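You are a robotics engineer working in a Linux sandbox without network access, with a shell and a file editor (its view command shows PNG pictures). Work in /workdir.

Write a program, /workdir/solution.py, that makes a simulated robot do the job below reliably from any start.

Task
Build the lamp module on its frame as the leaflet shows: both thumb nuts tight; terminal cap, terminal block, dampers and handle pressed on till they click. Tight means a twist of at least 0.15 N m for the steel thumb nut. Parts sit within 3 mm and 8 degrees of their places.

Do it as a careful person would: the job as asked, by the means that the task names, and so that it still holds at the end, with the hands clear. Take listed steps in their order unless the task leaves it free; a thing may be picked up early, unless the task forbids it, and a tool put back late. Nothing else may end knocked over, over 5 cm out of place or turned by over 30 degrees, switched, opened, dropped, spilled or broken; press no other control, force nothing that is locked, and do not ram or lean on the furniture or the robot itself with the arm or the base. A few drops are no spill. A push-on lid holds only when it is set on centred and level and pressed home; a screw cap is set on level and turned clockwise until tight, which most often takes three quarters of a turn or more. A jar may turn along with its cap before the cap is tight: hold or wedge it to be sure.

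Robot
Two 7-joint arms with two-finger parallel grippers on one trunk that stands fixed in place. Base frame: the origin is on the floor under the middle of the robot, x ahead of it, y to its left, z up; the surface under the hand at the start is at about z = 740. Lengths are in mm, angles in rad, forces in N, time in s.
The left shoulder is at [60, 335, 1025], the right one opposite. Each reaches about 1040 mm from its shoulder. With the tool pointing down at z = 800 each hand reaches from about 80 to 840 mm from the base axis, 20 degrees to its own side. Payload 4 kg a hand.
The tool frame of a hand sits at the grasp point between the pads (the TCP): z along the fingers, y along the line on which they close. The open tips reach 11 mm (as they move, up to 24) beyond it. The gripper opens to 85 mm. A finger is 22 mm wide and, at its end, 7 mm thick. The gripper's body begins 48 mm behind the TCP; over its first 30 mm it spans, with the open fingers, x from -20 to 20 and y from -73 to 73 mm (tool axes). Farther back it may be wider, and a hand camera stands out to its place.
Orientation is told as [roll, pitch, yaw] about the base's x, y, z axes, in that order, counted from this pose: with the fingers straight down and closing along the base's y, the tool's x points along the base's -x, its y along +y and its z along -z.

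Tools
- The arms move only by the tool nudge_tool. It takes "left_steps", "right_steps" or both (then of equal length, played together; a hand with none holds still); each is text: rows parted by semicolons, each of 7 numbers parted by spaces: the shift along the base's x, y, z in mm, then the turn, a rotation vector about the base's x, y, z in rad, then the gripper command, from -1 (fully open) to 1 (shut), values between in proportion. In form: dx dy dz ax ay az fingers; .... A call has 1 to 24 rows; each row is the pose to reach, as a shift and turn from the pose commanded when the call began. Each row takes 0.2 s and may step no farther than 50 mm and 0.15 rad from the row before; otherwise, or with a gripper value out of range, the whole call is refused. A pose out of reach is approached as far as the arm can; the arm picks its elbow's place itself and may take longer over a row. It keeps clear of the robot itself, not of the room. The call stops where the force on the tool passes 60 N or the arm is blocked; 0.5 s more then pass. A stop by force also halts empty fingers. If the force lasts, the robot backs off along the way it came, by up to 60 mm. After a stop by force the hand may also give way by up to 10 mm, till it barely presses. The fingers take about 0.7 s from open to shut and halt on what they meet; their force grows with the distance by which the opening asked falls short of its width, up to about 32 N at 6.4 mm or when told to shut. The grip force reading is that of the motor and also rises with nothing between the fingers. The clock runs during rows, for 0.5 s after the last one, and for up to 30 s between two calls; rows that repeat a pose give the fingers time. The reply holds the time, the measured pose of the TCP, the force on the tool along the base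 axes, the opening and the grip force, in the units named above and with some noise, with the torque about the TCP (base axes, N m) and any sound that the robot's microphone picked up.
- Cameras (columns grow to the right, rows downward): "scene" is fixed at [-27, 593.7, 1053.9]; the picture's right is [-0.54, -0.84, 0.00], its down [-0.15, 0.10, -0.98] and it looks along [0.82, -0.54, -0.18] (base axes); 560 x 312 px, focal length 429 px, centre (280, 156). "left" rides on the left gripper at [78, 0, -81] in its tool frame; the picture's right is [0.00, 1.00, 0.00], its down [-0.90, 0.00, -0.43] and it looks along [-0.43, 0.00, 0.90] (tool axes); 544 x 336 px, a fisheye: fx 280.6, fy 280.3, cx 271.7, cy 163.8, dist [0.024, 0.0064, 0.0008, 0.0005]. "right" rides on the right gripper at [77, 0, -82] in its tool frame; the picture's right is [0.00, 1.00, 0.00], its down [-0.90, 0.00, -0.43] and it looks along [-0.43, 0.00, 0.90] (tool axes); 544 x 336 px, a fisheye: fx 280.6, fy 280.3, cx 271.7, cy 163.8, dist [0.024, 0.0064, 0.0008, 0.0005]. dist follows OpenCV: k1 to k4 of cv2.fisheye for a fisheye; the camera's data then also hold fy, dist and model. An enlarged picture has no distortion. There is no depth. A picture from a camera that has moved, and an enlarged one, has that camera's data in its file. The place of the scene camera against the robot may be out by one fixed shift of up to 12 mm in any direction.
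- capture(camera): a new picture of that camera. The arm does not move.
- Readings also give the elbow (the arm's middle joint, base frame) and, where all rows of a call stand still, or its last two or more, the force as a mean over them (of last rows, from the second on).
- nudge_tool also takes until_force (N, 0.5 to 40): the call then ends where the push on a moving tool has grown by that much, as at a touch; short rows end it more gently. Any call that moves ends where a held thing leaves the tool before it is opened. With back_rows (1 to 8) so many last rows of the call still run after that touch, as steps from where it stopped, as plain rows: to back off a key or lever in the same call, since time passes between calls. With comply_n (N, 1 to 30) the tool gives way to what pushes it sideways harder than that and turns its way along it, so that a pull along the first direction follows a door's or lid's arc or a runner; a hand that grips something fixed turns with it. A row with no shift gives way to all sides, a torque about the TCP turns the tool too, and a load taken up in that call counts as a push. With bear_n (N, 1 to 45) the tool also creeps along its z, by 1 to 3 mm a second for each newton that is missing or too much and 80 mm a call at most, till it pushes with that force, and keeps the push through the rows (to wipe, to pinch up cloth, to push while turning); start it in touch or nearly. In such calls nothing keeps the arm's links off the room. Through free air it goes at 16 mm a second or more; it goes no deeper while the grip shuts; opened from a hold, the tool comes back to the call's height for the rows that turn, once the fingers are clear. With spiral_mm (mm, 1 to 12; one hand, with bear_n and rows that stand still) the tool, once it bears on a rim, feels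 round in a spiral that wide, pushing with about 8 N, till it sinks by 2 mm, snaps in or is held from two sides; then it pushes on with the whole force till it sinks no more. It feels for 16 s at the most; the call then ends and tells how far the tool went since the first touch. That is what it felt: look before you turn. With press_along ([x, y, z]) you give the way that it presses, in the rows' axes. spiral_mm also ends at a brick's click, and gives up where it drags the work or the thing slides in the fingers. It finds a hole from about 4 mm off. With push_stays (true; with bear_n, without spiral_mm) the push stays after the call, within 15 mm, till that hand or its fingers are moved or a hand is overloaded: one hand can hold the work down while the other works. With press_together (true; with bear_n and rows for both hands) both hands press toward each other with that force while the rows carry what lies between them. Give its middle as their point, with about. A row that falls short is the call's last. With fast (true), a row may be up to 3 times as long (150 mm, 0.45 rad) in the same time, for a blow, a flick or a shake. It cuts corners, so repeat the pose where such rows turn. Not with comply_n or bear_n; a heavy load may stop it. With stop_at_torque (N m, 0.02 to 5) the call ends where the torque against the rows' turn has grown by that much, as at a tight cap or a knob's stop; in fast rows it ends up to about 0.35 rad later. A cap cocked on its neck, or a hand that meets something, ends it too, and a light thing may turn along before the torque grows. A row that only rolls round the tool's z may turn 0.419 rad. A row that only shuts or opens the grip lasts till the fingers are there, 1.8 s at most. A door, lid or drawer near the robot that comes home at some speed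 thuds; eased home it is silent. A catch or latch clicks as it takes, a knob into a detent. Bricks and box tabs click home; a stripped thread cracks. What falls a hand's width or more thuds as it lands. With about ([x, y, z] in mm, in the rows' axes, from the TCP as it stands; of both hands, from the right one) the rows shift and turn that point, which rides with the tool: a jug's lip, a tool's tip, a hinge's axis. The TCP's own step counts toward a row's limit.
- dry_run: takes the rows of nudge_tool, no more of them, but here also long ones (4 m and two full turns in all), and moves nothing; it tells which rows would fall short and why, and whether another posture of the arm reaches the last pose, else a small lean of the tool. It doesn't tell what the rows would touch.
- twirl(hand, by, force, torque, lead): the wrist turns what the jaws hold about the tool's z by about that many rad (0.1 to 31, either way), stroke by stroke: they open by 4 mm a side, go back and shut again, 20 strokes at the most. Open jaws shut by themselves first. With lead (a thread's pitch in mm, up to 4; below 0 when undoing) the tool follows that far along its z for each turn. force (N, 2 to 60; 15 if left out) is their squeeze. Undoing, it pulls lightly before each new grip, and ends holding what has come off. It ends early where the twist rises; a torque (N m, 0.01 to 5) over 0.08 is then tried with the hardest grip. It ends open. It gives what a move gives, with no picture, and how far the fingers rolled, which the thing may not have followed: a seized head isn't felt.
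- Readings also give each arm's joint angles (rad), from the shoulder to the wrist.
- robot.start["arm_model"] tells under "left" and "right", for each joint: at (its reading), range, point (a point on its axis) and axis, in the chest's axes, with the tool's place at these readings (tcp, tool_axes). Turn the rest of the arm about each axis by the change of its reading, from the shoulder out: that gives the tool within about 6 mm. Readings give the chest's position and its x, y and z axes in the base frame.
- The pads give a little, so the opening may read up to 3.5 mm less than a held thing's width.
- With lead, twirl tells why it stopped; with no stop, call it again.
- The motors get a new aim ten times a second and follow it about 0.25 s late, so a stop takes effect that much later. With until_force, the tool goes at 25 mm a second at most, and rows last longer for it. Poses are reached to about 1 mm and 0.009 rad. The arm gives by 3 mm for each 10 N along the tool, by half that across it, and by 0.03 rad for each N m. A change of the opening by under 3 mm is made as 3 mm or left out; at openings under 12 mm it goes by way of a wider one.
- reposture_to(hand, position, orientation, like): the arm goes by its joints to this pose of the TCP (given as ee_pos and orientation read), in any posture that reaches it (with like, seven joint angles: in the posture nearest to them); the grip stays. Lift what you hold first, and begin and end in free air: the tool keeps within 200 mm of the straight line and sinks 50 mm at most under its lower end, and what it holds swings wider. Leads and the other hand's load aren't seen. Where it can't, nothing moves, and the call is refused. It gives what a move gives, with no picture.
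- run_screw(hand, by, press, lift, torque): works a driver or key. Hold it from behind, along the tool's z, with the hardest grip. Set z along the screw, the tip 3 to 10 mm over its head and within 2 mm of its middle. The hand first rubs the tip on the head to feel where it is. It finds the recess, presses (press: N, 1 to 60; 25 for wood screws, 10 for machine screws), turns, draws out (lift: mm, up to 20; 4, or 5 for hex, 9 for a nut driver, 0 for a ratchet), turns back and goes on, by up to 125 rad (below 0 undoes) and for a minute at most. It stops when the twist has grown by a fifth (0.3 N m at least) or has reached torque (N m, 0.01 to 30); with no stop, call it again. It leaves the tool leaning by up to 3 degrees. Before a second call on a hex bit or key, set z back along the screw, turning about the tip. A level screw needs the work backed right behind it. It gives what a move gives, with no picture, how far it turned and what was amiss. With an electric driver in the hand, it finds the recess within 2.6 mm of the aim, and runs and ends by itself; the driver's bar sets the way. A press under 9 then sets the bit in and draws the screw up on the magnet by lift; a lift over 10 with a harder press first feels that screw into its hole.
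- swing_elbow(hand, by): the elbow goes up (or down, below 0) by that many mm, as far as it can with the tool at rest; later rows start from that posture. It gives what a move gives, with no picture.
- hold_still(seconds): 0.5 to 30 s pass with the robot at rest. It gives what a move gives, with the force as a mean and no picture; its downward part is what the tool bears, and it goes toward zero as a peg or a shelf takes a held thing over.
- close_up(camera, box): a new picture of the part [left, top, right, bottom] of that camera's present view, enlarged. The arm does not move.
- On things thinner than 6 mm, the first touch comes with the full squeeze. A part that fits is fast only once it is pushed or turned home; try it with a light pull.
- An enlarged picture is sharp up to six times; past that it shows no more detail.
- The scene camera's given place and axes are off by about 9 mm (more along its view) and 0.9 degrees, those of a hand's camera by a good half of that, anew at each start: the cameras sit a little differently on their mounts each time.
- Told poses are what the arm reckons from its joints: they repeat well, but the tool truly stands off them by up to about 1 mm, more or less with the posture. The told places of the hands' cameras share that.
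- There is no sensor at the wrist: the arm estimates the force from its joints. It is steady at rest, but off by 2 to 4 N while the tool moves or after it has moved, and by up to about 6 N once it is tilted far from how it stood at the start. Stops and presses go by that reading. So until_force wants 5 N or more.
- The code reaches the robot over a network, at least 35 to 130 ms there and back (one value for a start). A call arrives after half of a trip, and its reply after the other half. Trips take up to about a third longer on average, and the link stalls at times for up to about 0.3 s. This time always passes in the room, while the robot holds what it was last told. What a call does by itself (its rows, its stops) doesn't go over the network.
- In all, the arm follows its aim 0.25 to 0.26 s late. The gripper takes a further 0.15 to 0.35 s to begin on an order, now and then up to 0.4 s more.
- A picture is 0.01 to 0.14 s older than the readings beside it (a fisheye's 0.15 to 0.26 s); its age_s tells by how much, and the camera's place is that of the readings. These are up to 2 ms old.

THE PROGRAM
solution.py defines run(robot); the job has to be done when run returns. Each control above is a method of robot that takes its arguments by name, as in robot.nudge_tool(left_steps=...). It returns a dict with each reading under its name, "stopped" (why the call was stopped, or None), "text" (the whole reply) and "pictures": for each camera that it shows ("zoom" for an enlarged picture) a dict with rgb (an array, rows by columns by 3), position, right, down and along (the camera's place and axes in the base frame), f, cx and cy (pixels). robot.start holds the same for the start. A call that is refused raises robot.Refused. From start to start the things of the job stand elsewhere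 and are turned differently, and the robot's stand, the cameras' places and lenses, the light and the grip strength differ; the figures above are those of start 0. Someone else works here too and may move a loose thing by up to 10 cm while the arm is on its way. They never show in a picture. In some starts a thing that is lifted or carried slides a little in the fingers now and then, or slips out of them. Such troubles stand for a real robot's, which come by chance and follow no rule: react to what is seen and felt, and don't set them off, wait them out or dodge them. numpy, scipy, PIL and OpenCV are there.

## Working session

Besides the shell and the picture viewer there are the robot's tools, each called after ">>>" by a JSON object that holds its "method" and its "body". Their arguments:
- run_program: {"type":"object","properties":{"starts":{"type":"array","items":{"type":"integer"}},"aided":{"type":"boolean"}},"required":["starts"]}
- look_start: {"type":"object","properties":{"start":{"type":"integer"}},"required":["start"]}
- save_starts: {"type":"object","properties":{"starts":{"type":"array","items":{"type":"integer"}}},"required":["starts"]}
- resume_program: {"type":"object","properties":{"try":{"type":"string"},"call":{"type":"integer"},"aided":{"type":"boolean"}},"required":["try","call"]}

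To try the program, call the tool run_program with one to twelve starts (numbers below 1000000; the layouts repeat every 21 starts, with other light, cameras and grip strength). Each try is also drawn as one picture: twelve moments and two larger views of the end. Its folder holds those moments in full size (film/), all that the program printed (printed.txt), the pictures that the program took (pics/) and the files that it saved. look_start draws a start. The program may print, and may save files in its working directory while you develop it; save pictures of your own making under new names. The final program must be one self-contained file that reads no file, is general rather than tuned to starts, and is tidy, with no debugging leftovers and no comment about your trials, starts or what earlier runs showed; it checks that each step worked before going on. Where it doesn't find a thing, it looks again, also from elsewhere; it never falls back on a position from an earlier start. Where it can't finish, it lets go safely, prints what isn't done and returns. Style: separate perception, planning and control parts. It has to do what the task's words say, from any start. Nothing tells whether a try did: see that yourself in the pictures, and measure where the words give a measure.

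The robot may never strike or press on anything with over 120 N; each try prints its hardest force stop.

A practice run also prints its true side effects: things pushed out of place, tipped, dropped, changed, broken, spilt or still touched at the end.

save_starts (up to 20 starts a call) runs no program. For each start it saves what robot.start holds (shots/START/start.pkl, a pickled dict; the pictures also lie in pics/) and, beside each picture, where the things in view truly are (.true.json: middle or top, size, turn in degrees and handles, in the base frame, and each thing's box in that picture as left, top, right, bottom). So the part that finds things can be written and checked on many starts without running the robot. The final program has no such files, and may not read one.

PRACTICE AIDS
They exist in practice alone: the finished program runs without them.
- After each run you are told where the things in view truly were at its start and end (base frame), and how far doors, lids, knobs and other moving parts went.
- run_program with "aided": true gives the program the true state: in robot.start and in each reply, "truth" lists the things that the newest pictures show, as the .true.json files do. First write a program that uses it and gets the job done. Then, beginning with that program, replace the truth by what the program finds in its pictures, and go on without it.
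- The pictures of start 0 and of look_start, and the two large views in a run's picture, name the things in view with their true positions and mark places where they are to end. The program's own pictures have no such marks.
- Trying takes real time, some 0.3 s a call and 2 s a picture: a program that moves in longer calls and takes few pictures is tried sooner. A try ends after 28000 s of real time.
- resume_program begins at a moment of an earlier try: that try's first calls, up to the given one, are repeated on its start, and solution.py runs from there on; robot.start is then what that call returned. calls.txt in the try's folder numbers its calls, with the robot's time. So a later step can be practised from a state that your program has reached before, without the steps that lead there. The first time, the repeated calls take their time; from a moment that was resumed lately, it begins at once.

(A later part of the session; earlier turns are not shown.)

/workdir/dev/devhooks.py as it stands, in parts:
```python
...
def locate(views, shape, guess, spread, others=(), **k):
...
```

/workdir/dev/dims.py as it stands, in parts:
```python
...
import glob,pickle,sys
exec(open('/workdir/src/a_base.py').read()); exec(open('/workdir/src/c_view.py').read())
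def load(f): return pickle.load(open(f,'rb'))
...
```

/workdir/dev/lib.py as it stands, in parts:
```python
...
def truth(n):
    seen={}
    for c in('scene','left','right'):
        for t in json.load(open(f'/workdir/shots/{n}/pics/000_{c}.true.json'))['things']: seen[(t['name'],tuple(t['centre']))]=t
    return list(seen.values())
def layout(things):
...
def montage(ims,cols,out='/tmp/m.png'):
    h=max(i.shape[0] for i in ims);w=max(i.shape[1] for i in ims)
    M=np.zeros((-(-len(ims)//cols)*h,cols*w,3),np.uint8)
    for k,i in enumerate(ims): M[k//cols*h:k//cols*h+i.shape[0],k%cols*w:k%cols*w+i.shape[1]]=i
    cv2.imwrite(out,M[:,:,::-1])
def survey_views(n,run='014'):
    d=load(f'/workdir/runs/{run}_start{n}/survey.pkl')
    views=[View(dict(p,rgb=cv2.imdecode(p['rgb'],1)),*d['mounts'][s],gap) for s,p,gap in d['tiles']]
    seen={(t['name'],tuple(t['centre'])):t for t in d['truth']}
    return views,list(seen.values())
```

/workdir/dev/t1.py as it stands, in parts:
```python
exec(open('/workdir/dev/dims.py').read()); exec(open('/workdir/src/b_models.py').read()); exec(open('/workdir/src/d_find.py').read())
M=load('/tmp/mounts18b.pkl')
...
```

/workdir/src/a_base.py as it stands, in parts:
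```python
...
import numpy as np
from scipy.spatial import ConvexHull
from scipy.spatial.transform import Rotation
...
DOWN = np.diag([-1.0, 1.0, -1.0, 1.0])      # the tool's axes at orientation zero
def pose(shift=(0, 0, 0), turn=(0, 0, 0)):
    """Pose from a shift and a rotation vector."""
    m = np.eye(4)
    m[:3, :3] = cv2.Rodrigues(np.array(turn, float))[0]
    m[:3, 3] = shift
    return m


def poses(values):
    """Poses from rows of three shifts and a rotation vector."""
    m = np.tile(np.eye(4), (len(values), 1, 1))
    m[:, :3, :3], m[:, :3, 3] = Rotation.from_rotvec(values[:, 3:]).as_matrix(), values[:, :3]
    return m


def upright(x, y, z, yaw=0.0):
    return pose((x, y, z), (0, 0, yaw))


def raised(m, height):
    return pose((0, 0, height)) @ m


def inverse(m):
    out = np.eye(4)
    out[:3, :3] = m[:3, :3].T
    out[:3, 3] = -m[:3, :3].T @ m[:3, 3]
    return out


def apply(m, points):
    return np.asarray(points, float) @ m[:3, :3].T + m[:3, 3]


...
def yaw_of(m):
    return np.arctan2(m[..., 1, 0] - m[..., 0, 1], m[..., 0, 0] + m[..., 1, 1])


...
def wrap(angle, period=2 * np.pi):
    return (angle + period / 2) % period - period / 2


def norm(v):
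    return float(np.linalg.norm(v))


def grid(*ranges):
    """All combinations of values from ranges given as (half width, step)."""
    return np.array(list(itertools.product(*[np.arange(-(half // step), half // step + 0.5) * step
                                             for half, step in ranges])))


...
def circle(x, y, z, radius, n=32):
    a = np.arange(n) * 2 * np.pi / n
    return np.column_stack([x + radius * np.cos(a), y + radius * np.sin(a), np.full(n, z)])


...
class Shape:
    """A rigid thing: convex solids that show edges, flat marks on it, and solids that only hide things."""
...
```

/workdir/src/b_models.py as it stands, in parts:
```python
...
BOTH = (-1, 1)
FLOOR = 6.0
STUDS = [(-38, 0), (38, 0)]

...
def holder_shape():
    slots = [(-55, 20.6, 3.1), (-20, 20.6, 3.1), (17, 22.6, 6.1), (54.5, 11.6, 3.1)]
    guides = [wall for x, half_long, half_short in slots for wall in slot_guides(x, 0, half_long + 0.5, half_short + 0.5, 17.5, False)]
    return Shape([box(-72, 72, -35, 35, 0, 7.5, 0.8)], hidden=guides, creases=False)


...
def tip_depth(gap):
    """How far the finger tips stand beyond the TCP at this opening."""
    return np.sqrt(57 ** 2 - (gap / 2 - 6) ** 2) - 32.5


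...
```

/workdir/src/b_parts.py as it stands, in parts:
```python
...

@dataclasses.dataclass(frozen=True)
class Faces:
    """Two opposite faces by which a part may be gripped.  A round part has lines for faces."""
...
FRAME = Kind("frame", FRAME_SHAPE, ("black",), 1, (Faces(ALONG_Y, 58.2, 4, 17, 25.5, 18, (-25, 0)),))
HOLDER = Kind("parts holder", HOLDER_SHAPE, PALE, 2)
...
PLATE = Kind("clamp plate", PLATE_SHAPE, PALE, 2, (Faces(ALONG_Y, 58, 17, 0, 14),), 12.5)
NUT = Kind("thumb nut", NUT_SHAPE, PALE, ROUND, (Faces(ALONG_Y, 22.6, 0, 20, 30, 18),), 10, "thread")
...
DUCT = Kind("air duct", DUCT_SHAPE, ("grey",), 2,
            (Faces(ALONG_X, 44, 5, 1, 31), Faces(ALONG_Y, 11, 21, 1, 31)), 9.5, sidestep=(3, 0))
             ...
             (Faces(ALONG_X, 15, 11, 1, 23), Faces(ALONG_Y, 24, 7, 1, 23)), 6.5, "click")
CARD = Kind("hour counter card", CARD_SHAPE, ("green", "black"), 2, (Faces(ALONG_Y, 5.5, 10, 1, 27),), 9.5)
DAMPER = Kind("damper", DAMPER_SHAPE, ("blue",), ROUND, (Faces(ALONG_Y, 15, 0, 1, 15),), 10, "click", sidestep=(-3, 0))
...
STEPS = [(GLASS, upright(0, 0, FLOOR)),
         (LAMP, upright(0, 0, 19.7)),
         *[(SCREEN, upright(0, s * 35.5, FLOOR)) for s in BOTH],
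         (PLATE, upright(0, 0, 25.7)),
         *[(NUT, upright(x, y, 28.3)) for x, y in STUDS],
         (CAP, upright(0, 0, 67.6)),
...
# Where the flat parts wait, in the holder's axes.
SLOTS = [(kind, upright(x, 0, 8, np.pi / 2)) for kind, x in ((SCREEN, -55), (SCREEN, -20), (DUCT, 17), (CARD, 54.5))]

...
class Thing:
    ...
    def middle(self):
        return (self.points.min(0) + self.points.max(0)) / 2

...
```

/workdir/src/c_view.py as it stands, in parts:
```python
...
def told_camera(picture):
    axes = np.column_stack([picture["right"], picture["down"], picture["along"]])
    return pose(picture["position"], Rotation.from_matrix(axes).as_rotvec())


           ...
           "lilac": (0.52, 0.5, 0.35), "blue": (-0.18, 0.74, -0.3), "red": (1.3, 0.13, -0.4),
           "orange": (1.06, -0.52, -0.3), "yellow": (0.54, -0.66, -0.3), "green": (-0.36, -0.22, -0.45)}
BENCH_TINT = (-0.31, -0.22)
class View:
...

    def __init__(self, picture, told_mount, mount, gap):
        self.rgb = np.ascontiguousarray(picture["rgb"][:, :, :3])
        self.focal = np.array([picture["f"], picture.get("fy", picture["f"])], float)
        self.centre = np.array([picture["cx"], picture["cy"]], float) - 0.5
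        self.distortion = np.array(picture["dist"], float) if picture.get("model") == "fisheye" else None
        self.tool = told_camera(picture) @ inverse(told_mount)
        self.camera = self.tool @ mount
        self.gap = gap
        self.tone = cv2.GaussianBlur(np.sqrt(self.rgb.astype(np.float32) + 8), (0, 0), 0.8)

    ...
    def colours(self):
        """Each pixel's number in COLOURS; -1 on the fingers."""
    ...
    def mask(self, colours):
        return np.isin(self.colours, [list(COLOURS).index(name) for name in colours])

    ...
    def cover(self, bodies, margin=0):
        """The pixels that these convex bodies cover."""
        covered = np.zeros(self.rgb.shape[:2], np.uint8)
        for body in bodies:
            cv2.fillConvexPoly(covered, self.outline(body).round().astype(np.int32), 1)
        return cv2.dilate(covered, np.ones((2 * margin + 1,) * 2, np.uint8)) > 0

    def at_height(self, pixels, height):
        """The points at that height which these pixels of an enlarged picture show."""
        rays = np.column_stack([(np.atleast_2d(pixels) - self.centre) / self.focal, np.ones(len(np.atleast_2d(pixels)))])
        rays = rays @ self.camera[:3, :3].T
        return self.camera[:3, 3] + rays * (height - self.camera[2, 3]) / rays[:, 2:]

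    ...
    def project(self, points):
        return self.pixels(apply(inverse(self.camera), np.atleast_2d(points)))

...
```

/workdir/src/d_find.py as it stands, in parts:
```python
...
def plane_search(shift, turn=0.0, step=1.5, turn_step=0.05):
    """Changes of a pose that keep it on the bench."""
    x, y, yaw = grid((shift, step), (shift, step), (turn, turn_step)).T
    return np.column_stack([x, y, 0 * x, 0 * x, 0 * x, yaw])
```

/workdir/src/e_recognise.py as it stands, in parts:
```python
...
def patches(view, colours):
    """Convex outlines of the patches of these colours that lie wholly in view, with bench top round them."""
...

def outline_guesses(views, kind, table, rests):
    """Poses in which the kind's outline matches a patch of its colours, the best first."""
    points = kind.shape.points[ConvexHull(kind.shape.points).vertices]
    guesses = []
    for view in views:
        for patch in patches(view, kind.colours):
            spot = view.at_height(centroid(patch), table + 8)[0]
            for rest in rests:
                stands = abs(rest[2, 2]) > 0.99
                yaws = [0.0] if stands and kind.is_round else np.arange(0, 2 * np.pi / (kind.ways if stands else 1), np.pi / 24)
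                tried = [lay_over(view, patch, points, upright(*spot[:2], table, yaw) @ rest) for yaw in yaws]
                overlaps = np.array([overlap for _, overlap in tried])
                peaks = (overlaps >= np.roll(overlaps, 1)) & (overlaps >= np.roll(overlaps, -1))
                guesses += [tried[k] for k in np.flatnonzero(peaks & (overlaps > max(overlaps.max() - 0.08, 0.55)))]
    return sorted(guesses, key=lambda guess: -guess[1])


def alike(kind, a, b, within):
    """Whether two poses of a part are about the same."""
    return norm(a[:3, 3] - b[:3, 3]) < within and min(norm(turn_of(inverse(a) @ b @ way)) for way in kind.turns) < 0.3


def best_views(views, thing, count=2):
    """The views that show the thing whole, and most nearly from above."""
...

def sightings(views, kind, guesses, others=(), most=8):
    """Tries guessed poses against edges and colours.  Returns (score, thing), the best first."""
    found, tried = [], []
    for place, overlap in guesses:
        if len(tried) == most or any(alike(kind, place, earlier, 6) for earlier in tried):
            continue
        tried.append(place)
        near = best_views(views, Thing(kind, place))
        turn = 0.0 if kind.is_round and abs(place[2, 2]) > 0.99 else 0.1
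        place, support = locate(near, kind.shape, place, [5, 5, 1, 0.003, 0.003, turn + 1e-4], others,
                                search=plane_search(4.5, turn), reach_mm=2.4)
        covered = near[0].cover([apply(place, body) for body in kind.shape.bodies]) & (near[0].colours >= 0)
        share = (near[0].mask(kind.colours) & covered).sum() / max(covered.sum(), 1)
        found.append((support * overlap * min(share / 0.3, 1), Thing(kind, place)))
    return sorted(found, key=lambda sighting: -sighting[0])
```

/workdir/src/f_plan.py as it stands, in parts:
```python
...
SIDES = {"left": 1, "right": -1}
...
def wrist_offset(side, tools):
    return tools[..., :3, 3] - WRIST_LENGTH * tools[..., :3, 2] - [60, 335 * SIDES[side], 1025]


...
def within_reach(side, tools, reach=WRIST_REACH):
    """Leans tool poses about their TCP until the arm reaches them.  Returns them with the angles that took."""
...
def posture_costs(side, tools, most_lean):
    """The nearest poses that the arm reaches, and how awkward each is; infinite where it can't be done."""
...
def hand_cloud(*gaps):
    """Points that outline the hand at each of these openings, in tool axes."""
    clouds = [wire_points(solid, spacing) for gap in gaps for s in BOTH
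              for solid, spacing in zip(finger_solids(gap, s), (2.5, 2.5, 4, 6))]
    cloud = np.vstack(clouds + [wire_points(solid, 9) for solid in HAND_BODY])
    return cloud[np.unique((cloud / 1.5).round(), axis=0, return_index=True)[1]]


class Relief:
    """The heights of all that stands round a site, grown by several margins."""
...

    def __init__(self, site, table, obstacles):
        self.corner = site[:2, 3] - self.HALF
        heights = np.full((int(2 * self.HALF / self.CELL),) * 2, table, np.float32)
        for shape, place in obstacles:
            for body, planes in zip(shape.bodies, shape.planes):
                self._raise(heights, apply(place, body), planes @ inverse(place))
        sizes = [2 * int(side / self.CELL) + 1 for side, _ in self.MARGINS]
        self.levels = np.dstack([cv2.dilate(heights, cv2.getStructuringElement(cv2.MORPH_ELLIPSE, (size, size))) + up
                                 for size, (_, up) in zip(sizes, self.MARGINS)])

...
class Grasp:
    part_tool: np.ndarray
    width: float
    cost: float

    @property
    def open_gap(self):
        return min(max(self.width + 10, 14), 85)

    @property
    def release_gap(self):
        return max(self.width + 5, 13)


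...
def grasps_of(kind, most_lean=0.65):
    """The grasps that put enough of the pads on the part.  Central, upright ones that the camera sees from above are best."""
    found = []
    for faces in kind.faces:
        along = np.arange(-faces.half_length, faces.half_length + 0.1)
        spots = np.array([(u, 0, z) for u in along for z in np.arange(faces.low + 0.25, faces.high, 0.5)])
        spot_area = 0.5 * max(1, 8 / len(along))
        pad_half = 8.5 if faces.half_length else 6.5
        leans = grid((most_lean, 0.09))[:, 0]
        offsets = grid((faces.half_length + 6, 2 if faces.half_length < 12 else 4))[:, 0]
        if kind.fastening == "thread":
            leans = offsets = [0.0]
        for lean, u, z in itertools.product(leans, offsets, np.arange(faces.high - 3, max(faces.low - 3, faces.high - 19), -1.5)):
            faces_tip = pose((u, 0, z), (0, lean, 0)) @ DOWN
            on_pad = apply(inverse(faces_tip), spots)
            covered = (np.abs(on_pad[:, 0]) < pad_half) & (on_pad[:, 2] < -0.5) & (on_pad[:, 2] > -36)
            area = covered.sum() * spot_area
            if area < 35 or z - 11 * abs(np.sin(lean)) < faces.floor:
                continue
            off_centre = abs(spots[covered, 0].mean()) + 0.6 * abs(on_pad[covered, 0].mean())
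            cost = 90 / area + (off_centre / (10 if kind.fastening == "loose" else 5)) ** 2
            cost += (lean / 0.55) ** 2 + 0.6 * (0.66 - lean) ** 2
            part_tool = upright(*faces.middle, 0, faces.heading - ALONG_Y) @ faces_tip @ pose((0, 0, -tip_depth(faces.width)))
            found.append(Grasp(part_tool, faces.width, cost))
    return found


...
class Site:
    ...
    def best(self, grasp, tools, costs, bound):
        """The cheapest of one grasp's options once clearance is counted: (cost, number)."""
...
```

View /tmp/m.png

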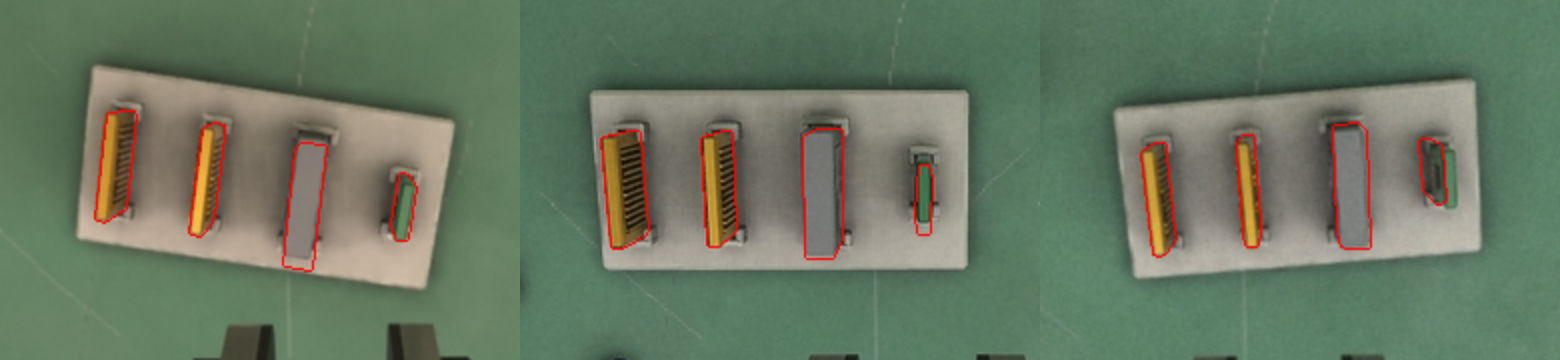

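```bash
cd /workdir && python3 - <<'EOF'
s=open('src/b_parts.py').read()
s=s.replace("(DUCT, 17), (CARD, 54.5)","(DUCT, 18), (CARD, 55)")
open('src/b_parts.py','w').write(s)
s=open('src/b_models.py').read()
s=s.replace("(17, 22.6, 6.1), (54.5, 11.6, 3.1)","(18, 22.6, 6.1), (55, 11.6, 3.1)")
s=s.replace('FLOOR = 6.0\n','TABLE = 740.0\nFLOOR = 6.0\nLABEL = (-54, 0, FLOOR)\n')
open('src/b_models.py','w').write(s)
s=open('src/c_view.py').read()
s=s.replace('"green": (-0.36, -0.22, -0.45)','"green": (-0.26, -0.17, -0.35)')
s=s.replace('''    def __init__(self, picture, told_mount, mount, gap):''','''    def __init__(self, picture, told_mount, mount, gap, datum=0.0):''')
s=s.replace("self.tool = told_camera(picture) @ inverse(told_mount)","self.tool = raised(told_camera(picture) @ inverse(told_mount), datum)")
open('src/c_view.py','w').write(s)

s=open('src/e_recognise.py').read()
s=s.replace("def outline_guesses(views, kind, table, rests):","def outline_guesses(views, kind, rests):").replace("table + 8","TABLE + 8").replace("upright(*spot[:2], table, yaw)","upright(*spot[:2], TABLE, yaw)")
s=s[:s.index('def sightings(')]+'''def colour_share(view, thing):
    """How much of what the thing covers in the view has its colours."""
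    covered = view.cover([apply(thing.place, body) for body in thing.kind.shape.bodies]) & (view.colours >= 0)
    return (view.mask(thing.kind.colours) & covered).sum() / max(covered.sum(), 1)


def examine(views, kind, place, doubt, others=()):
    """Fits a guessed pose that may be off by `doubt`.  Returns how well edges and colours bear it out, and the thing."""
    near = best_views(views, Thing(kind, place))
    turn = 0.0 if kind.is_round and abs(place[2, 2]) > 0.99 else doubt / 45
    place, support = locate(near, kind.shape, place, [doubt, doubt, 1, 0.003, 0.003, turn + 1e-4], others,
                            search=plane_search(doubt, turn), reach_mm=2.4 if doubt > 2 else 1.2)
    score = support * min(colour_share(near[0], Thing(kind, place)) / 0.25, 1)
    if kind is FRAME and near[0].mask(["yellow"])[near[0].cover([apply(place, circle(*LABEL, 6))])].any():
        score += 0.2
    return score, Thing(kind, place)


def sightings(views, kind, rests=(np.eye(4),), most=10):
    """Things of this kind on the bench top, as (score, thing)."""
    tried = []
    for place, overlap in outline_guesses(views, kind, rests):
        if len(tried) < most and not any(alike(kind, place, earlier, 6) for earlier, _ in tried):
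            tried.append((place, overlap))
    return [(score * overlap, thing) for place, overlap in tried for score, thing in [examine(views, kind, place, 4.5)]]


def slot_sightings(views, holder, kinds):
    """The parts in the holder's slots, as (score, thing), with the holder the way round that suits them best."""
    ways = [[examine(views, kind, holder.place @ way @ slot, 1.0, [holder.solid]) for kind, slot in SLOTS if kind in kinds]
            for way in HOLDER.turns]
    return max(ways, key=lambda found: sum(max(score - 0.4, 0) for score, _ in found))


def overlaps(a, b):
    """Whether the middle of one thing lies over the other."""
    return any(cv2.pointPolygonTest(cv2.convexHull(p.points[:, :2].astype(np.float32)), tuple(q.middle[:2]), True) > -2
               for p, q in ((a, b), (b, a)))


def choose(found, kinds, taken=()):
    """The best sightings that don't overlap, at most as many of each kind as `kinds` lists."""
    chosen = []
    for score, thing in sorted(found, key=lambda sighting: -sighting[0]):
        wanted = kinds.count(thing.kind) > [other.kind for other in chosen].count(thing.kind)
        if score > 0.47 and wanted and not any(overlaps(thing, other) for other in [*taken, *chosen]):
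            chosen.append(thing)
    return chosen


def find_backdrop(views, things):
    """Wedges that stand for the leaflet and whatever else big rises behind the work, or None."""
    spots = [np.empty((0, 3))]
    for view in views:
        clutter = (view.colours > 0) & ~view.cover([thing.points for thing in things], 9)
        clutter = cv2.morphologyEx(clutter.astype(np.uint8), cv2.MORPH_OPEN, np.ones((5, 5), np.uint8))
        for contour in cv2.findContours(clutter, cv2.RETR_EXTERNAL, cv2.CHAIN_APPROX_NONE)[0]:
            points = view.at_height(contour[:, 0], TABLE)
            if cv2.contourArea(contour) > 4000 and points[:, 0].min() > 750:
                spots.append(points)
    spots = np.vstack(spots)
    feet = [(spots[np.abs(spots[:, 1] - y) < 20, 0].min(), y) for y in np.unique((spots[:, 1] / 20).round()) * 20]
    wedges = [np.array([(x + back, y + 10 * s, TABLE + up) for s in BOTH for back, up in ((0, 0), (90, 230), (200, 230), (200, 0))])
              for x, y in feet]
    return Shape(wedges) if wedges else None


class Bench:
    """What is known of the bench: the frame, what is built on it, and what stands round it."""

    def __init__(self):
        self.frame = self.holder = self.backdrop = None
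        self.loose = []
        self.built = []         # kinds with their poses in the frame's axes

    def mounted(self):
        return [Thing(kind, self.frame.place @ seat) for kind, seat in self.built]

    def things(self):
        return [thing for thing in (self.frame, self.holder) if thing] + self.mounted() + self.loose

    def solids(self, spot, without=None, reach=230):
        """All that stands within reach of a spot, as shapes with their poses."""
        near = [thing.solid for thing in self.things() if thing is not without and norm(thing.middle[:2] - spot[:2]) < reach]
        return near + ([(self.backdrop, np.eye(4))] if self.backdrop else [])

    def recognise(self, views, kinds):
        """Finds the frame, the holder and the loose parts of these kinds anew.  Returns the names of what it misses."""
        frames = sightings(views, FRAME)
        if self.frame:
            frames = [(score + 0.1 * np.cos(yaw_of(thing.place) - yaw_of(self.frame.place)), thing) for score, thing in frames]
        stands = choose(frames + sightings(views, HOLDER), [FRAME, HOLDER])
        frame, self.holder = (next((thing for thing in stands if thing.kind is kind), None) for kind in (FRAME, HOLDER))
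        self.frame = frame or self.frame
        self.loose = choose(slot_sightings(views, self.holder, kinds), kinds) if self.holder else []
        missing = list(kinds)
        for thing in self.loose:
            missing.remove(thing.kind)
        self.loose += choose([found for kind in set(missing) for found in sightings(views, kind)], missing, stands)
        self.backdrop = find_backdrop(views, stands + self.loose + (self.mounted() if frame else []))
        found = [thing.kind for thing in stands + self.loose]
        return sorted({kind.name for kind in [FRAME, *kinds] if found.count(kind) < max(kinds.count(kind), 1)})
'''
open('src/e_recognise.py','w').write(s)
EOF
cat > dev/r1.py <<'EOF'
exec(open('/workdir/dev/lib.py').read())
_choose=choose
def choose(found,kinds,taken=()):
    c=_choose(found,kinds,taken); LOG.extend((t.kind.name.split()[-1][:4],round(s,2)) for s,t in found if t in c and s<.7); return c
ims=[]
for n in map(int,sys.argv[1:]):
    views,things=survey_views(n); frame,holder,parts=layout(things); parts+=[(FRAME,frame),(HOLDER,holder)]
    t0=time.time(); LOG=[]; b=Bench(); miss=b.recognise(views,[k for k,_ in STEPS])
    err=[(round(min([norm(th.place[:2,3]-p[:2,3]) for k,p in parts if k is th.kind and alike(k,p,th.place,40)]+[99]),1),th.kind.name) for th in b.things()]
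    feet=np.array([w[0,:2] for w in b.backdrop.bodies]).round()
    print(n,'%.0fs'%(time.time()-t0),miss,max(err),LOG,feet[[0,feet[:,0].argmin(),-1]].tolist(),flush=True)
EOF
(python3 dev/r1.py 0 1 2 3 4 > /tmp/o1 2>&1 & python3 dev/r1.py 5 6 7 14 15 > /tmp/o2 2>&1; wait; cat /tmp/o1 /tmp/o2 | sed 's/np.float64//g')
```

```text
0 2s [] (1.3, 'vent screen') [('nut', 0.68)] [[969.0, -130.0], [878.0, 290.0], [887.0, 330.0]]
1 2s [] (0.9, 'thumb nut') [] [[916.0, -170.0], [895.0, -150.0], [952.0, 290.0]]
2 2s [] (1.6, 'air duct') [('nut', 0.66)] [[960.0, -230.0], [841.0, 150.0], [887.0, 230.0]]
3 2s [] (1.2, 'lamp') [('scre', 0.68), ('nut', 0.66)] [[981.0, -330.0], [855.0, -290.0], [983.0, 210.0]]
4 2s ['hour counter card'] (1.3, 'damper') [('nut', 0.66)] [[910.0, -290.0], [833.0, 130.0], [1006.0, 250.0]]
5 2s [] (1.2, 'frame') [('duct', 0.66)] [[918.0, -150.0], [887.0, 270.0], [887.0, 310.0]]
6 2s [] (1.7, 'handle') [('bloc', 0.68)] [[981.0, -270.0], [864.0, 130.0], [989.0, 230.0]]
7 2s [] (1.4, 'terminal cap') [('nut', 0.65)] [[963.0, -150.0], [880.0, -90.0], [922.0, 330.0]]
14 2s [] (1.6, 'thumb nut') [('nut', 0.66)] [[927.0, -150.0], [857.0, -90.0], [926.0, 330.0]]
15 2s [] (1.5, 'thumb nut') [('duct', 0.57), ('card', (0.68))] [[925.0, -230.0], [840.0, 150.0], [918.0, 250.0]]
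```

```bash
cd /workdir && cat > /tmp/a.py <<'EOF'
exec(open('/workdir/dev/lib.py').read())
ims=[]
pal=np.array([(0,120,60),(0,0,0),(128,128,128),(255,240,200),(200,150,255),(0,0,255),(255,0,0),(255,128,0),(255,255,0),(0,255,0),(255,0,255)],np.uint8)
for n in (4,15):
    views,things=survey_views(n); frame,holder,parts=layout(things)
    h=sightings(views,HOLDER)[0][1]
    for sc,th in slot_sightings(views,h,[CARD,DUCT]): print(th.kind.name,sc,[colour_share(v,th) for v in best_views(views,th)])
    v=best_views(views,th)[0]
    c=v.project(th.middle)[0].astype(int); w=np.s_[max(c[1]-50,0):c[1]+50,max(c[0]-70,0):c[0]+30]
    ims+=[cv2.resize(i[w],None,fx=4,fy=4,interpolation=0) for i in (v.rgb,pal[v.colours])]
    L=np.log(v.rgb.astype(float)+4); f=np.dstack([L[...,0]-L[...,1],L[...,2]-L[...,1],L.mean(2)]); t=np.median(f[v.colours==0],0)
    p=v.project(apply(th.place,[0,0,28]))[0].round().astype(int); print(t,f[p[1]-3:p[1]+3,p[0]].mean(0)-t)
montage(ims,4)
EOF
python3 /tmp/a.py
```

```text
air duct 0.7521584975861433 [np.float64(0.9616548940464178), np.float64(0.9697153240460327)]
hour counter card 0.4307639921491289 [np.float64(0.14739884393063585), np.float64(0.5959367945823928)]
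[-0.24756208 -0.26537631  4.6933677 ] [-0.04216473 -0.08315721  0.01012439]
air duct 0.5683772492001122 [np.float64(0.8596654275092936), np.float64(0.8060859188544153)]
hour counter card 0.6785978835384835 [np.float64(0.23488372093023255), np.float64(0.6567398119122257)]
[-0.33024169 -0.21752029  4.68762767] [-0.04600821 -0.08403619 -0.01209745]
```

View /tmp/m.png

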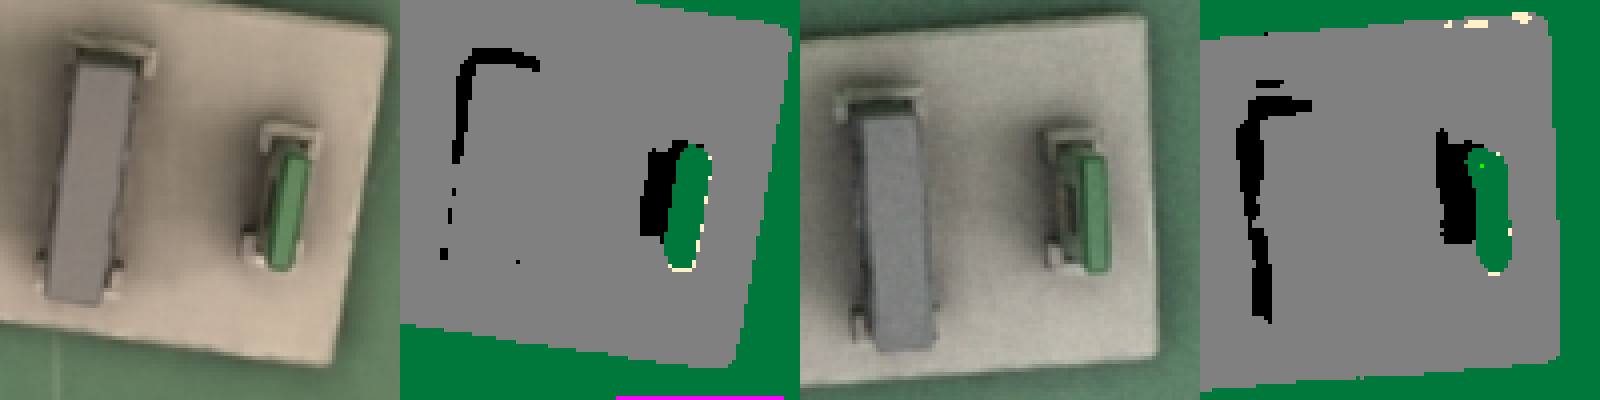

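```bash
cd /workdir && python3 - <<'EOF'
s=open('src/b_parts.py').read()
s=s.replace('("green", "black")','("black", "bench")')
open('src/b_parts.py','w').write(s)
s=open('src/c_view.py').read()
s=s.replace(', "green": (-0.26, -0.17, -0.35)','')
open('src/c_view.py','w').write(s)
s=open('src/e_recognise.py').read()
s=s.replace('for patch in patches(view, kind.colours):','for patch in patches(view, set(kind.colours) - {"bench"}):')
open('src/e_recognise.py','w').write(s)
s=open('src/a_base.py').read()
s=s.replace('from scipy.spatial import ConvexHull','from scipy.spatial import ConvexHull, cKDTree')
s=s.replace('''def inverse(m):''','''def at_least(m, height):
    return raised(m, max(height - m[2, 3], 0))


def inverse(m):''',1)
open('src/a_base.py','w').write(s)

s=open('src/f_plan.py').read()
s=s.replace('''    def __init__(self, site, table, obstacles):
        self.corner = site[:2, 3] - self.HALF
        heights = np.full((int(2 * self.HALF / self.CELL),) * 2, table, np.float32)''','''    def __init__(self, spot, obstacles):
        self.corner = spot[:2] - self.HALF
        heights = np.full((int(2 * self.HALF / self.CELL),) * 2, TABLE, np.float32)''')
s=s.replace('''    part_tool: np.ndarray
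    width: float
    cost: float
''','''    """Where the tool stands on a part.  A width of zero is a touch with the shut finger tips."""
    part_tool: np.ndarray
    width: float
    cost: float
''')
s=s.replace('''        return max(self.width + 5, 13)
''','''        return max(self.width + 5.4, 13) if self.width else 0
''')
s=s.replace('''            leans = offsets = [0.0]
''','''            offsets = [0.0]
''')
s=s.replace('''            cost += (lean / 0.55) ** 2 + 0.6 * (0.66 - lean) ** 2
''','''            cost += 2 * (lean != 0) + (lean / 0.2) ** 2 if kind is NUT else (lean / 0.55) ** 2 + 0.6 * (0.66 - lean) ** 2
''').replace('if kind.fastening == "thread":\n            offsets','if kind is NUT:\n            offsets')
s=s[:s.index('@dataclasses.dataclass\nclass Site:')]+'''def touch(spot, lean, cost):
    """Shut finger tips that lean by so much and bear on a spot with their lowest edge."""
    lowest = (np.clip(lean / 0.08, -1, 1) * 6.3 + 4.7 * np.sin(lean), 0, tip_depth(0) - 4.7 * (1 - np.cos(lean)))
    return Grasp(pose(spot, (0, lean, 0)) @ DOWN @ pose(np.negative(lowest) * (-1, 1, 1)), 0.0, cost)


@dataclasses.dataclass
class Site:
    """Where a grasp has to work: the poses that the part may have there, and what stands round it."""
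    places: np.ndarray
    relief: Relief
    is_pick: bool = False
    extra_costs: np.ndarray = 0.0
    sweep: tuple = (0.0,)           # the part is turned through these angles there
    other_hand: cKDTree = None

    def options(self, side, grasps):
        """Tool poses by grasp, place and angle of the sweep; costs by grasp and place."""
        places = self.places[:, None] @ np.array([upright(0, 0, 0, angle) for angle in self.sweep])
        tools = places[None] @ np.array([grasp.part_tool for grasp in grasps])[:, None, None]
        tools, costs = posture_costs(side, tools, 0.14 if self.is_pick else 0.03)
        return tools, costs.max(2) + self.extra_costs

    def crowding(self, tool, cloud):
        cost = self.relief.cost(tool, cloud)
        if self.other_hand is not None and cost < np.inf:
            room = self.other_hand.query(apply(tool, cloud[::5]), distance_upper_bound=60)[0].min()
            cost += (max(60 - room, 0) / 15) ** 2 if room > 20 else np.inf
        return cost

    def best(self, grasp, tools, costs, bound):
        """The cheapest of one grasp's options once clearance is counted: (cost, number)."""
        cloud = hand_cloud(grasp.width, grasp.open_gap if self.is_pick else grasp.release_gap)
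        best = (np.inf, 0)
        for number in np.argsort(costs):
            if costs[number] >= min(bound, best[0]):
                break
            best = min(best, (costs[number] + max(self.crowding(tool, cloud) for tool in tools[number]), number))
        return best


@dataclasses.dataclass
class Plan:
    side: str
    grasp: Grasp
    places: list        # the part's pose at each site
    cost: float

    @property
    def tool(self):
        """The tool's pose at the first site."""
        return within_reach(self.side, self.places[0] @ self.grasp.part_tool)[0][0]


def plan_grasp(grasps, sites, sides=tuple(SIDES)):
    """The best hand and grasp that work at all the sites, or None."""
    plan, bound = None, 40.0
    options = {side: [site.options(side, grasps) for site in sites] for side in sides}
    least = [(grasp.cost + sum(costs[k].min() for _, costs in options[side]), side, k)
             for side in sides for k, grasp in enumerate(grasps)]
    for cost, side, k in sorted(least):
        if cost >= bound:
            break
        places = []
        for site, (tools, costs) in reversed(list(zip(sites, options[side]))):
            cost -= costs[k].min()
            site_cost, number = site.best(grasps[k], tools[k], costs[k], bound - cost)
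            cost += site_cost
            places.insert(0, site.places[number])
            if cost >= bound:
                break
        else:
            plan, bound = Plan(side, grasps[k], places, cost), cost
    return plan


# ======================================================================================================
# Planning: the moves of the job
# ======================================================================================================

HANDY_FRAME = (660, 50, -1.68)      # place and yaw at which both hands reach all of the frame
MOST_SHIFT, MOST_TURN = 40.0, 0.33  # so far the frame may be drawn from where it stood
STROKE = 1.4                        # a nut is turned by so much with each grip
ALL_ROUND = np.array([upright(0, 0, 0, k * np.pi / 12) for k in range(24)])
HOLDING_SPOTS = {"left": [(-68, 0, FLOOR), (-75, 0, FLOOR)], "right": [(76, -7.15, 15.5), (76, -32.85, 15.5)]}


def relief_round(bench, spot, without=None):
    return Relief(spot, bench.solids(spot, without))


def plan_lookout(side, mount, spot, distance=330):
    """A tool pose from which the camera looks down on a spot of the bench, past the fingers."""
    sight = apply(mount, distance * np.array([0, -np.sin(0.27), np.cos(0.27)]))
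    for lean in np.arange(0.2, 0.8, 0.05):
        tool = pose(turn=(0, -lean, 0)) @ upright(0, 0, 0, np.pi) @ DOWN
        tool[:3, 3] = (*spot, TABLE) - apply(tool, sight)
        if norm(wrist_offset(side, tool)) < 690:
            break
    return tool


def footprint(thing, spacing=5):
    corners = cv2.convexHull(thing.points[:, :2].astype(np.float32))[:, 0]
    return np.vstack([np.linspace(a, b, int(norm(b - a) / spacing) + 2) for a, b in zip(corners, np.roll(corners, 1, 0))])


def plan_frame_place(bench):
    """Where to draw the frame so that the hands reach it well, clear of the other things; None if it may stay."""
    start, yaw = bench.frame.place[:2, 3], yaw_of(bench.frame.place)
    outline = apply(inverse(bench.frame.place), np.insert(footprint(bench.frame), 2, TABLE, 1))
    others = cKDTree(np.vstack([footprint(thing) for thing in bench.loose + [bench.holder] if thing]))

    def cost(change):
        x, y, heading = *(start + change[:2]), yaw + change[2]
        room = min(others.query(apply(upright(*(start + share * change[:2]), 0, yaw + share * change[2]), outline)[:, :2])[0].min()
                   for share in (0.35, 0.7, 1))
        unhandy = (max(x - HANDY_FRAME[0], 0) / 25) ** 2 + ((y - HANDY_FRAME[1]) / 40) ** 2
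        unhandy += (wrap(heading - HANDY_FRAME[2], np.pi) / 0.22) ** 2
        return unhandy + (max(30 - room, 0) / 8) ** 2 + 100 * (room < 8) + norm(change[:2]) / 60 + abs(change[2])

    changes = [change for change in grid((MOST_SHIFT, 8), (MOST_SHIFT, 8), (MOST_TURN, 0.11)) if norm(change[:2]) <= MOST_SHIFT]
    best = min(changes, key=cost)
    return upright(*(start + best[:2]), TABLE, yaw + best[2]) if cost(best) < cost(np.zeros(3)) - 1.0 else None


def plan_transfer(bench, thing, goal, sides=tuple(SIDES)):
    """Hand and grasp that take a thing from where it is to the goal.  The plate may be let go a little above it."""
    drops = (0, 2, 4, 6) if thing.kind is PLATE else (0,)
    ways = thing.kind.turns
    source = Site(thing.place @ ways, relief_round(bench, thing.middle, thing), is_pick=True)
    target = Site(np.array([raised(goal @ way, drop) for drop in drops for way in ways]),
                  relief_round(bench, goal[:3, 3], thing), extra_costs=0.3 * np.repeat(drops, len(ways)))
    return plan_grasp(grasps_of(thing.kind), [source, target], sides)


def plan_press(bench, thing, sides=tuple(SIDES)):
    """Where shut finger tips press on the top of a part that is about to be seated."""
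    touches = [touch((x, y, thing.kind.height), lean, (x * x + y * y) / 12 + (lean / 0.4) ** 2)
               for x, y, lean in grid((4, 2), (4, 2), (0.6, 0.15)) if x * x + y * y < 21]
    return plan_grasp(touches, [Site(thing.place @ ALL_ROUND, relief_round(bench, thing.middle, thing))], sides)


def plan_screwing(bench, nut):
    """The grasp of the nearer hand on a nut, and where the other hand holds down the frame's far end."""
    frame = bench.frame.place
    sides = list(SIDES) if nut.middle[1] > frame[1, 3] else list(SIDES)[::-1]
    places = np.array([upright(*nut.place[:3, 3], yaw_of(frame) + turn) for turn in (0, np.pi)])
    sweep = (-STROKE / 2, 0, STROKE / 2)
    turning = plan_grasp(grasps_of(NUT), [Site(places, relief_round(bench, nut.middle), sweep=sweep)], sides[:1])
    if turning is None:
        return None
    cloud = hand_cloud(turning.grasp.release_gap)
    swept = np.vstack([apply(turning.places[0] @ upright(0, 0, 0, angle) @ turning.grasp.part_tool, cloud)
                       for angle in np.linspace(-STROKE / 2, STROKE / 2, 7)])
    far_end = "right" if apply(inverse(frame), nut.middle)[0] < 0 else "left"
    site = Site(np.array([frame @ pose(spot) @ way for spot in HOLDING_SPOTS[far_end] for way in ALL_ROUND]),
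                relief_round(bench, apply(frame, HOLDING_SPOTS[far_end][0])), other_hand=cKDTree(swept))
    holding = plan_grasp([touch((0, 0, 3), lean, (lean / 0.6) ** 2) for lean in grid((0.8, 0.1))[:, 0]], [site], sides[1:])
    return holding and (turning, holding)
'''
open('src/f_plan.py','w').write(s)
EOF
cat > dev/p1.py <<'EOF'
exec(open('/workdir/dev/lib.py').read())
t=touch((0,0,0),.5,0); print(apply(t.part_tool,hand_cloud(0))[np.argsort(apply(t.part_tool,hand_cloud(0))[:,2])[:2]].round(2))
def desc(p):
    if p is None: return 'NONE'
    return '%s%.1f/%.2f'%(p.side[0],p.cost,np.arcsin(p.grasp.part_tool[2,0]))
for n in map(int,sys.argv[1:]):
    t0=time.time()
    frame,holder,parts=layout(truth(n))
    b=Bench(); b.frame=Thing(FRAME,frame); b.holder=Thing(HOLDER,holder); b.loose=[Thing(k,p) for k,p in parts]
    goal=plan_frame_place(b); out=[]
    if goal is not None:
        out.append('drag %s %s'%(desc(plan_transfer(b,b.frame,goal)),(goal-frame)[:2,3].round())); b.frame.place=goal
    out.append('%s %.0f|'%(b.frame.place[:2,3].round(),np.degrees(yaw_of(b.frame.place))))
    for kind,seat in STEPS:
        th=[t for t in b.loose if t.kind is kind]
        if not th: continue
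        goal=b.frame.place@seat
        p=plan_transfer(b,th[0],goal); b.loose.remove(th[0])
        if p is None or p.cost>5: out.append('%s %s'%(kind.name.split()[-1][:4],desc(p)))
        if kind is NUT:
            r=plan_screwing(b,Thing(NUT,goal)); out.append('screw '+('NONE' if not r else desc(r[0])+' '+desc(r[1])))
        if kind.fastening=='click':
            p=plan_press(b,Thing(kind,goal)); out.append('p '+desc(p))
        b.built.append((kind,seat))
    print(n,'%.0fs'%(time.time()-t0),' '.join(out),flush=True)
EOF
(python3 dev/p1.py 0 1 2 3 4 5 6 7 8 9 > /tmp/o1 2>&1 & python3 dev/p1.py 10 11 12 13 14 15 16 17 18 19 > /tmp/o2 2>&1; wait; cat /tmp/o1 /tmp/o2)
```

```text
[[-0.5   2.2   0.03]
 [-0.5   4.4   0.03]]
0 13s drag l2.6/0.00 [-40.   0.] [677.  63.] -100| screw l1.3/0.00 r2.8/-0.80 screw r1.9/0.00 l3.8/-0.80 p l0.0/0.00 p l0.1/0.15 p l0.5/-0.15 p l0.5/-0.15 p l0.0/0.00
1 13s drag r4.1/0.27 [-24.   8.] [667.  42.] -81| screw l1.3/0.00 r2.4/-0.80 screw r1.6/0.00 l4.1/-0.80 p l0.0/0.00 p l0.2/0.15 p l0.5/-0.15 p l0.5/-0.15 p l0.0/0.00
2 11s drag r3.8/0.36 [-24.  16.] [705.  41.] -92| screw l1.4/0.00 r2.7/-0.80 screw NONE p l0.1/0.15 p l0.7/0.30 p l0.6/-0.15 p l0.9/0.15 p l0.0/0.00
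3 12s drag l2.4/0.00 [-8. -8.] [675.  54.] -96| screw l1.3/0.00 r2.6/-0.80 screw r1.7/0.00 l3.9/-0.80 p l0.0/0.00 p l0.1/0.15 p l0.5/-0.15 p l0.5/-0.15 p l0.0/0.00
4 10s drag r15.7/0.36 [-32. -24.] [692.  47.] -91| screw l1.3/0.00 r2.5/-0.80 screw r2.3/0.00 l3.9/-0.80 p l0.1/0.15 p r0.5/-0.15 p l0.5/-0.15 p l0.6/-0.15 p l0.0/0.00
5 13s drag l2.1/0.00 [-8. -8.] [660.  50.] -99| plat l7.2/0.18 screw l1.3/0.00 r2.7/-0.80 screw r1.3/0.00 l3.9/-0.80 p l0.0/0.00 p l0.1/0.15 p l0.5/-0.15 p l0.5/-0.15 p l0.0/0.00
6 13s drag r12.4/0.27 [-32.  -8.] [673.  58.] -82| screw l1.3/0.00 r2.4/-0.80 screw r2.1/0.00 l4.0/-0.80 p l0.0/0.00 p l0.2/0.15 p l0.5/-0.15 p l0.5/-0.15 p l0.0/0.00
7 12s drag l2.2/0.00 [-32.   0.] [669.  55.] -103| screw l1.4/0.00 r2.8/-0.80 screw r1.5/0.00 l2.7/-0.80 p l0.0/0.00 p l0.1/0.15 p l0.5/-0.15 p l0.5/-0.15 p l0.0/0.00
8 10s drag l3.9/0.00 [-40.   0.] [702.  76.] -101| screw l1.4/0.00 r2.8/-0.80 screw NONE p l0.1/0.15 p l0.3/0.15 p l0.5/-0.15 p l0.7/-0.15 p l0.0/0.00
9 12s drag r3.2/0.27 [-16.   8.] [662.  50.] -82| screw l1.3/0.00 r2.4/-0.80 screw r1.6/0.00 l4.0/-0.80 p l0.0/0.00 p l0.1/0.15 p l0.5/-0.15 p l0.5/-0.15 p l0.0/0.00
[[-0.5   2.2   0.03]
 [-0.5   4.4   0.03]]
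10 15s drag r2.4/0.27 [-8. -8.] [661.  21.] -95| screw l1.3/0.00 r2.6/-0.80 screw r1.3/0.00 l3.9/-0.80 p l0.0/0.00 p r0.1/-0.15 p l0.5/-0.15 p l0.5/-0.15 p l0.0/0.00
11 13s [663.  45.] -86| screw l1.3/0.00 r2.5/-0.80 screw r1.5/0.00 l4.0/-0.80 p l0.0/0.00 p r0.1/-0.15 p l0.5/-0.15 p l0.5/-0.15 p l0.0/0.00
12 12s drag l2.2/0.00 [-16.  -8.] [662.  55.] -98| screw l1.3/0.00 r2.7/-0.80 screw r1.4/0.00 l3.9/-0.80 p l0.0/0.00 p l0.1/0.15 p l0.5/-0.15 p l0.5/-0.15 p l0.0/0.00
13 11s drag l4.7/0.09 [-40.   0.] [707.  76.] -97| screw l1.4/0.00 r2.7/-0.80 screw NONE p l0.1/0.15 p l0.5/0.15 p l0.5/-0.15 p l0.7/-0.15 p l0.0/0.00
14 13s drag r5.5/0.27 [-24.  -8.] [668.  55.] -87| screw l1.3/0.00 r2.5/-0.80 screw r1.7/0.00 l4.0/-0.80 p l0.0/0.00 bloc r12.7/0.45 p l0.1/0.15 p l0.5/-0.15 p l0.5/-0.15 p l0.0/0.00
15 12s drag NONE [-32. -24.] [694.  38.] -78| screw l1.3/0.00 r2.4/-0.80 screw r2.9/0.00 l3.2/-0.80 p l0.1/0.15 p l0.6/0.30 p l0.5/-0.15 p l0.6/-0.15 p l0.0/0.00
16 11s drag r2.5/0.27 [-32.   8.] [684.  37.] -102| screw l1.4/0.00 r2.8/-0.80 screw r1.6/0.00 l2.7/-0.80 p l0.1/0.15 p r0.1/-0.15 p l0.5/-0.15 p l0.6/-0.15 p l0.0/0.00
17 12s [680.  22.] -99| screw l1.3/0.00 r2.7/-0.80 screw r1.4/0.00 l3.9/-0.80 p l0.1/0.15 p r0.1/-0.15 p l0.5/-0.15 p l0.6/-0.15 p l0.0/0.00
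18 14s drag r2.3/0.09 [0. 8.] [657.  38.] -93| screw l1.3/0.00 r2.6/-0.80 screw r1.3/0.00 l3.9/-0.80 p l0.0/0.00 p l0.1/0.15 p l0.5/-0.15 p l0.5/-0.15 p l0.0/0.00
19 13s drag l2.3/0.00 [-24.   0.] [665.  53.] -96| screw l1.3/0.00 r2.7/-0.80 screw r1.5/0.00 l2.8/-0.80 p l0.0/0.00 p l0.1/0.15 p l0.5/-0.15 p l0.5/-0.15 p l0.0/0.00
```

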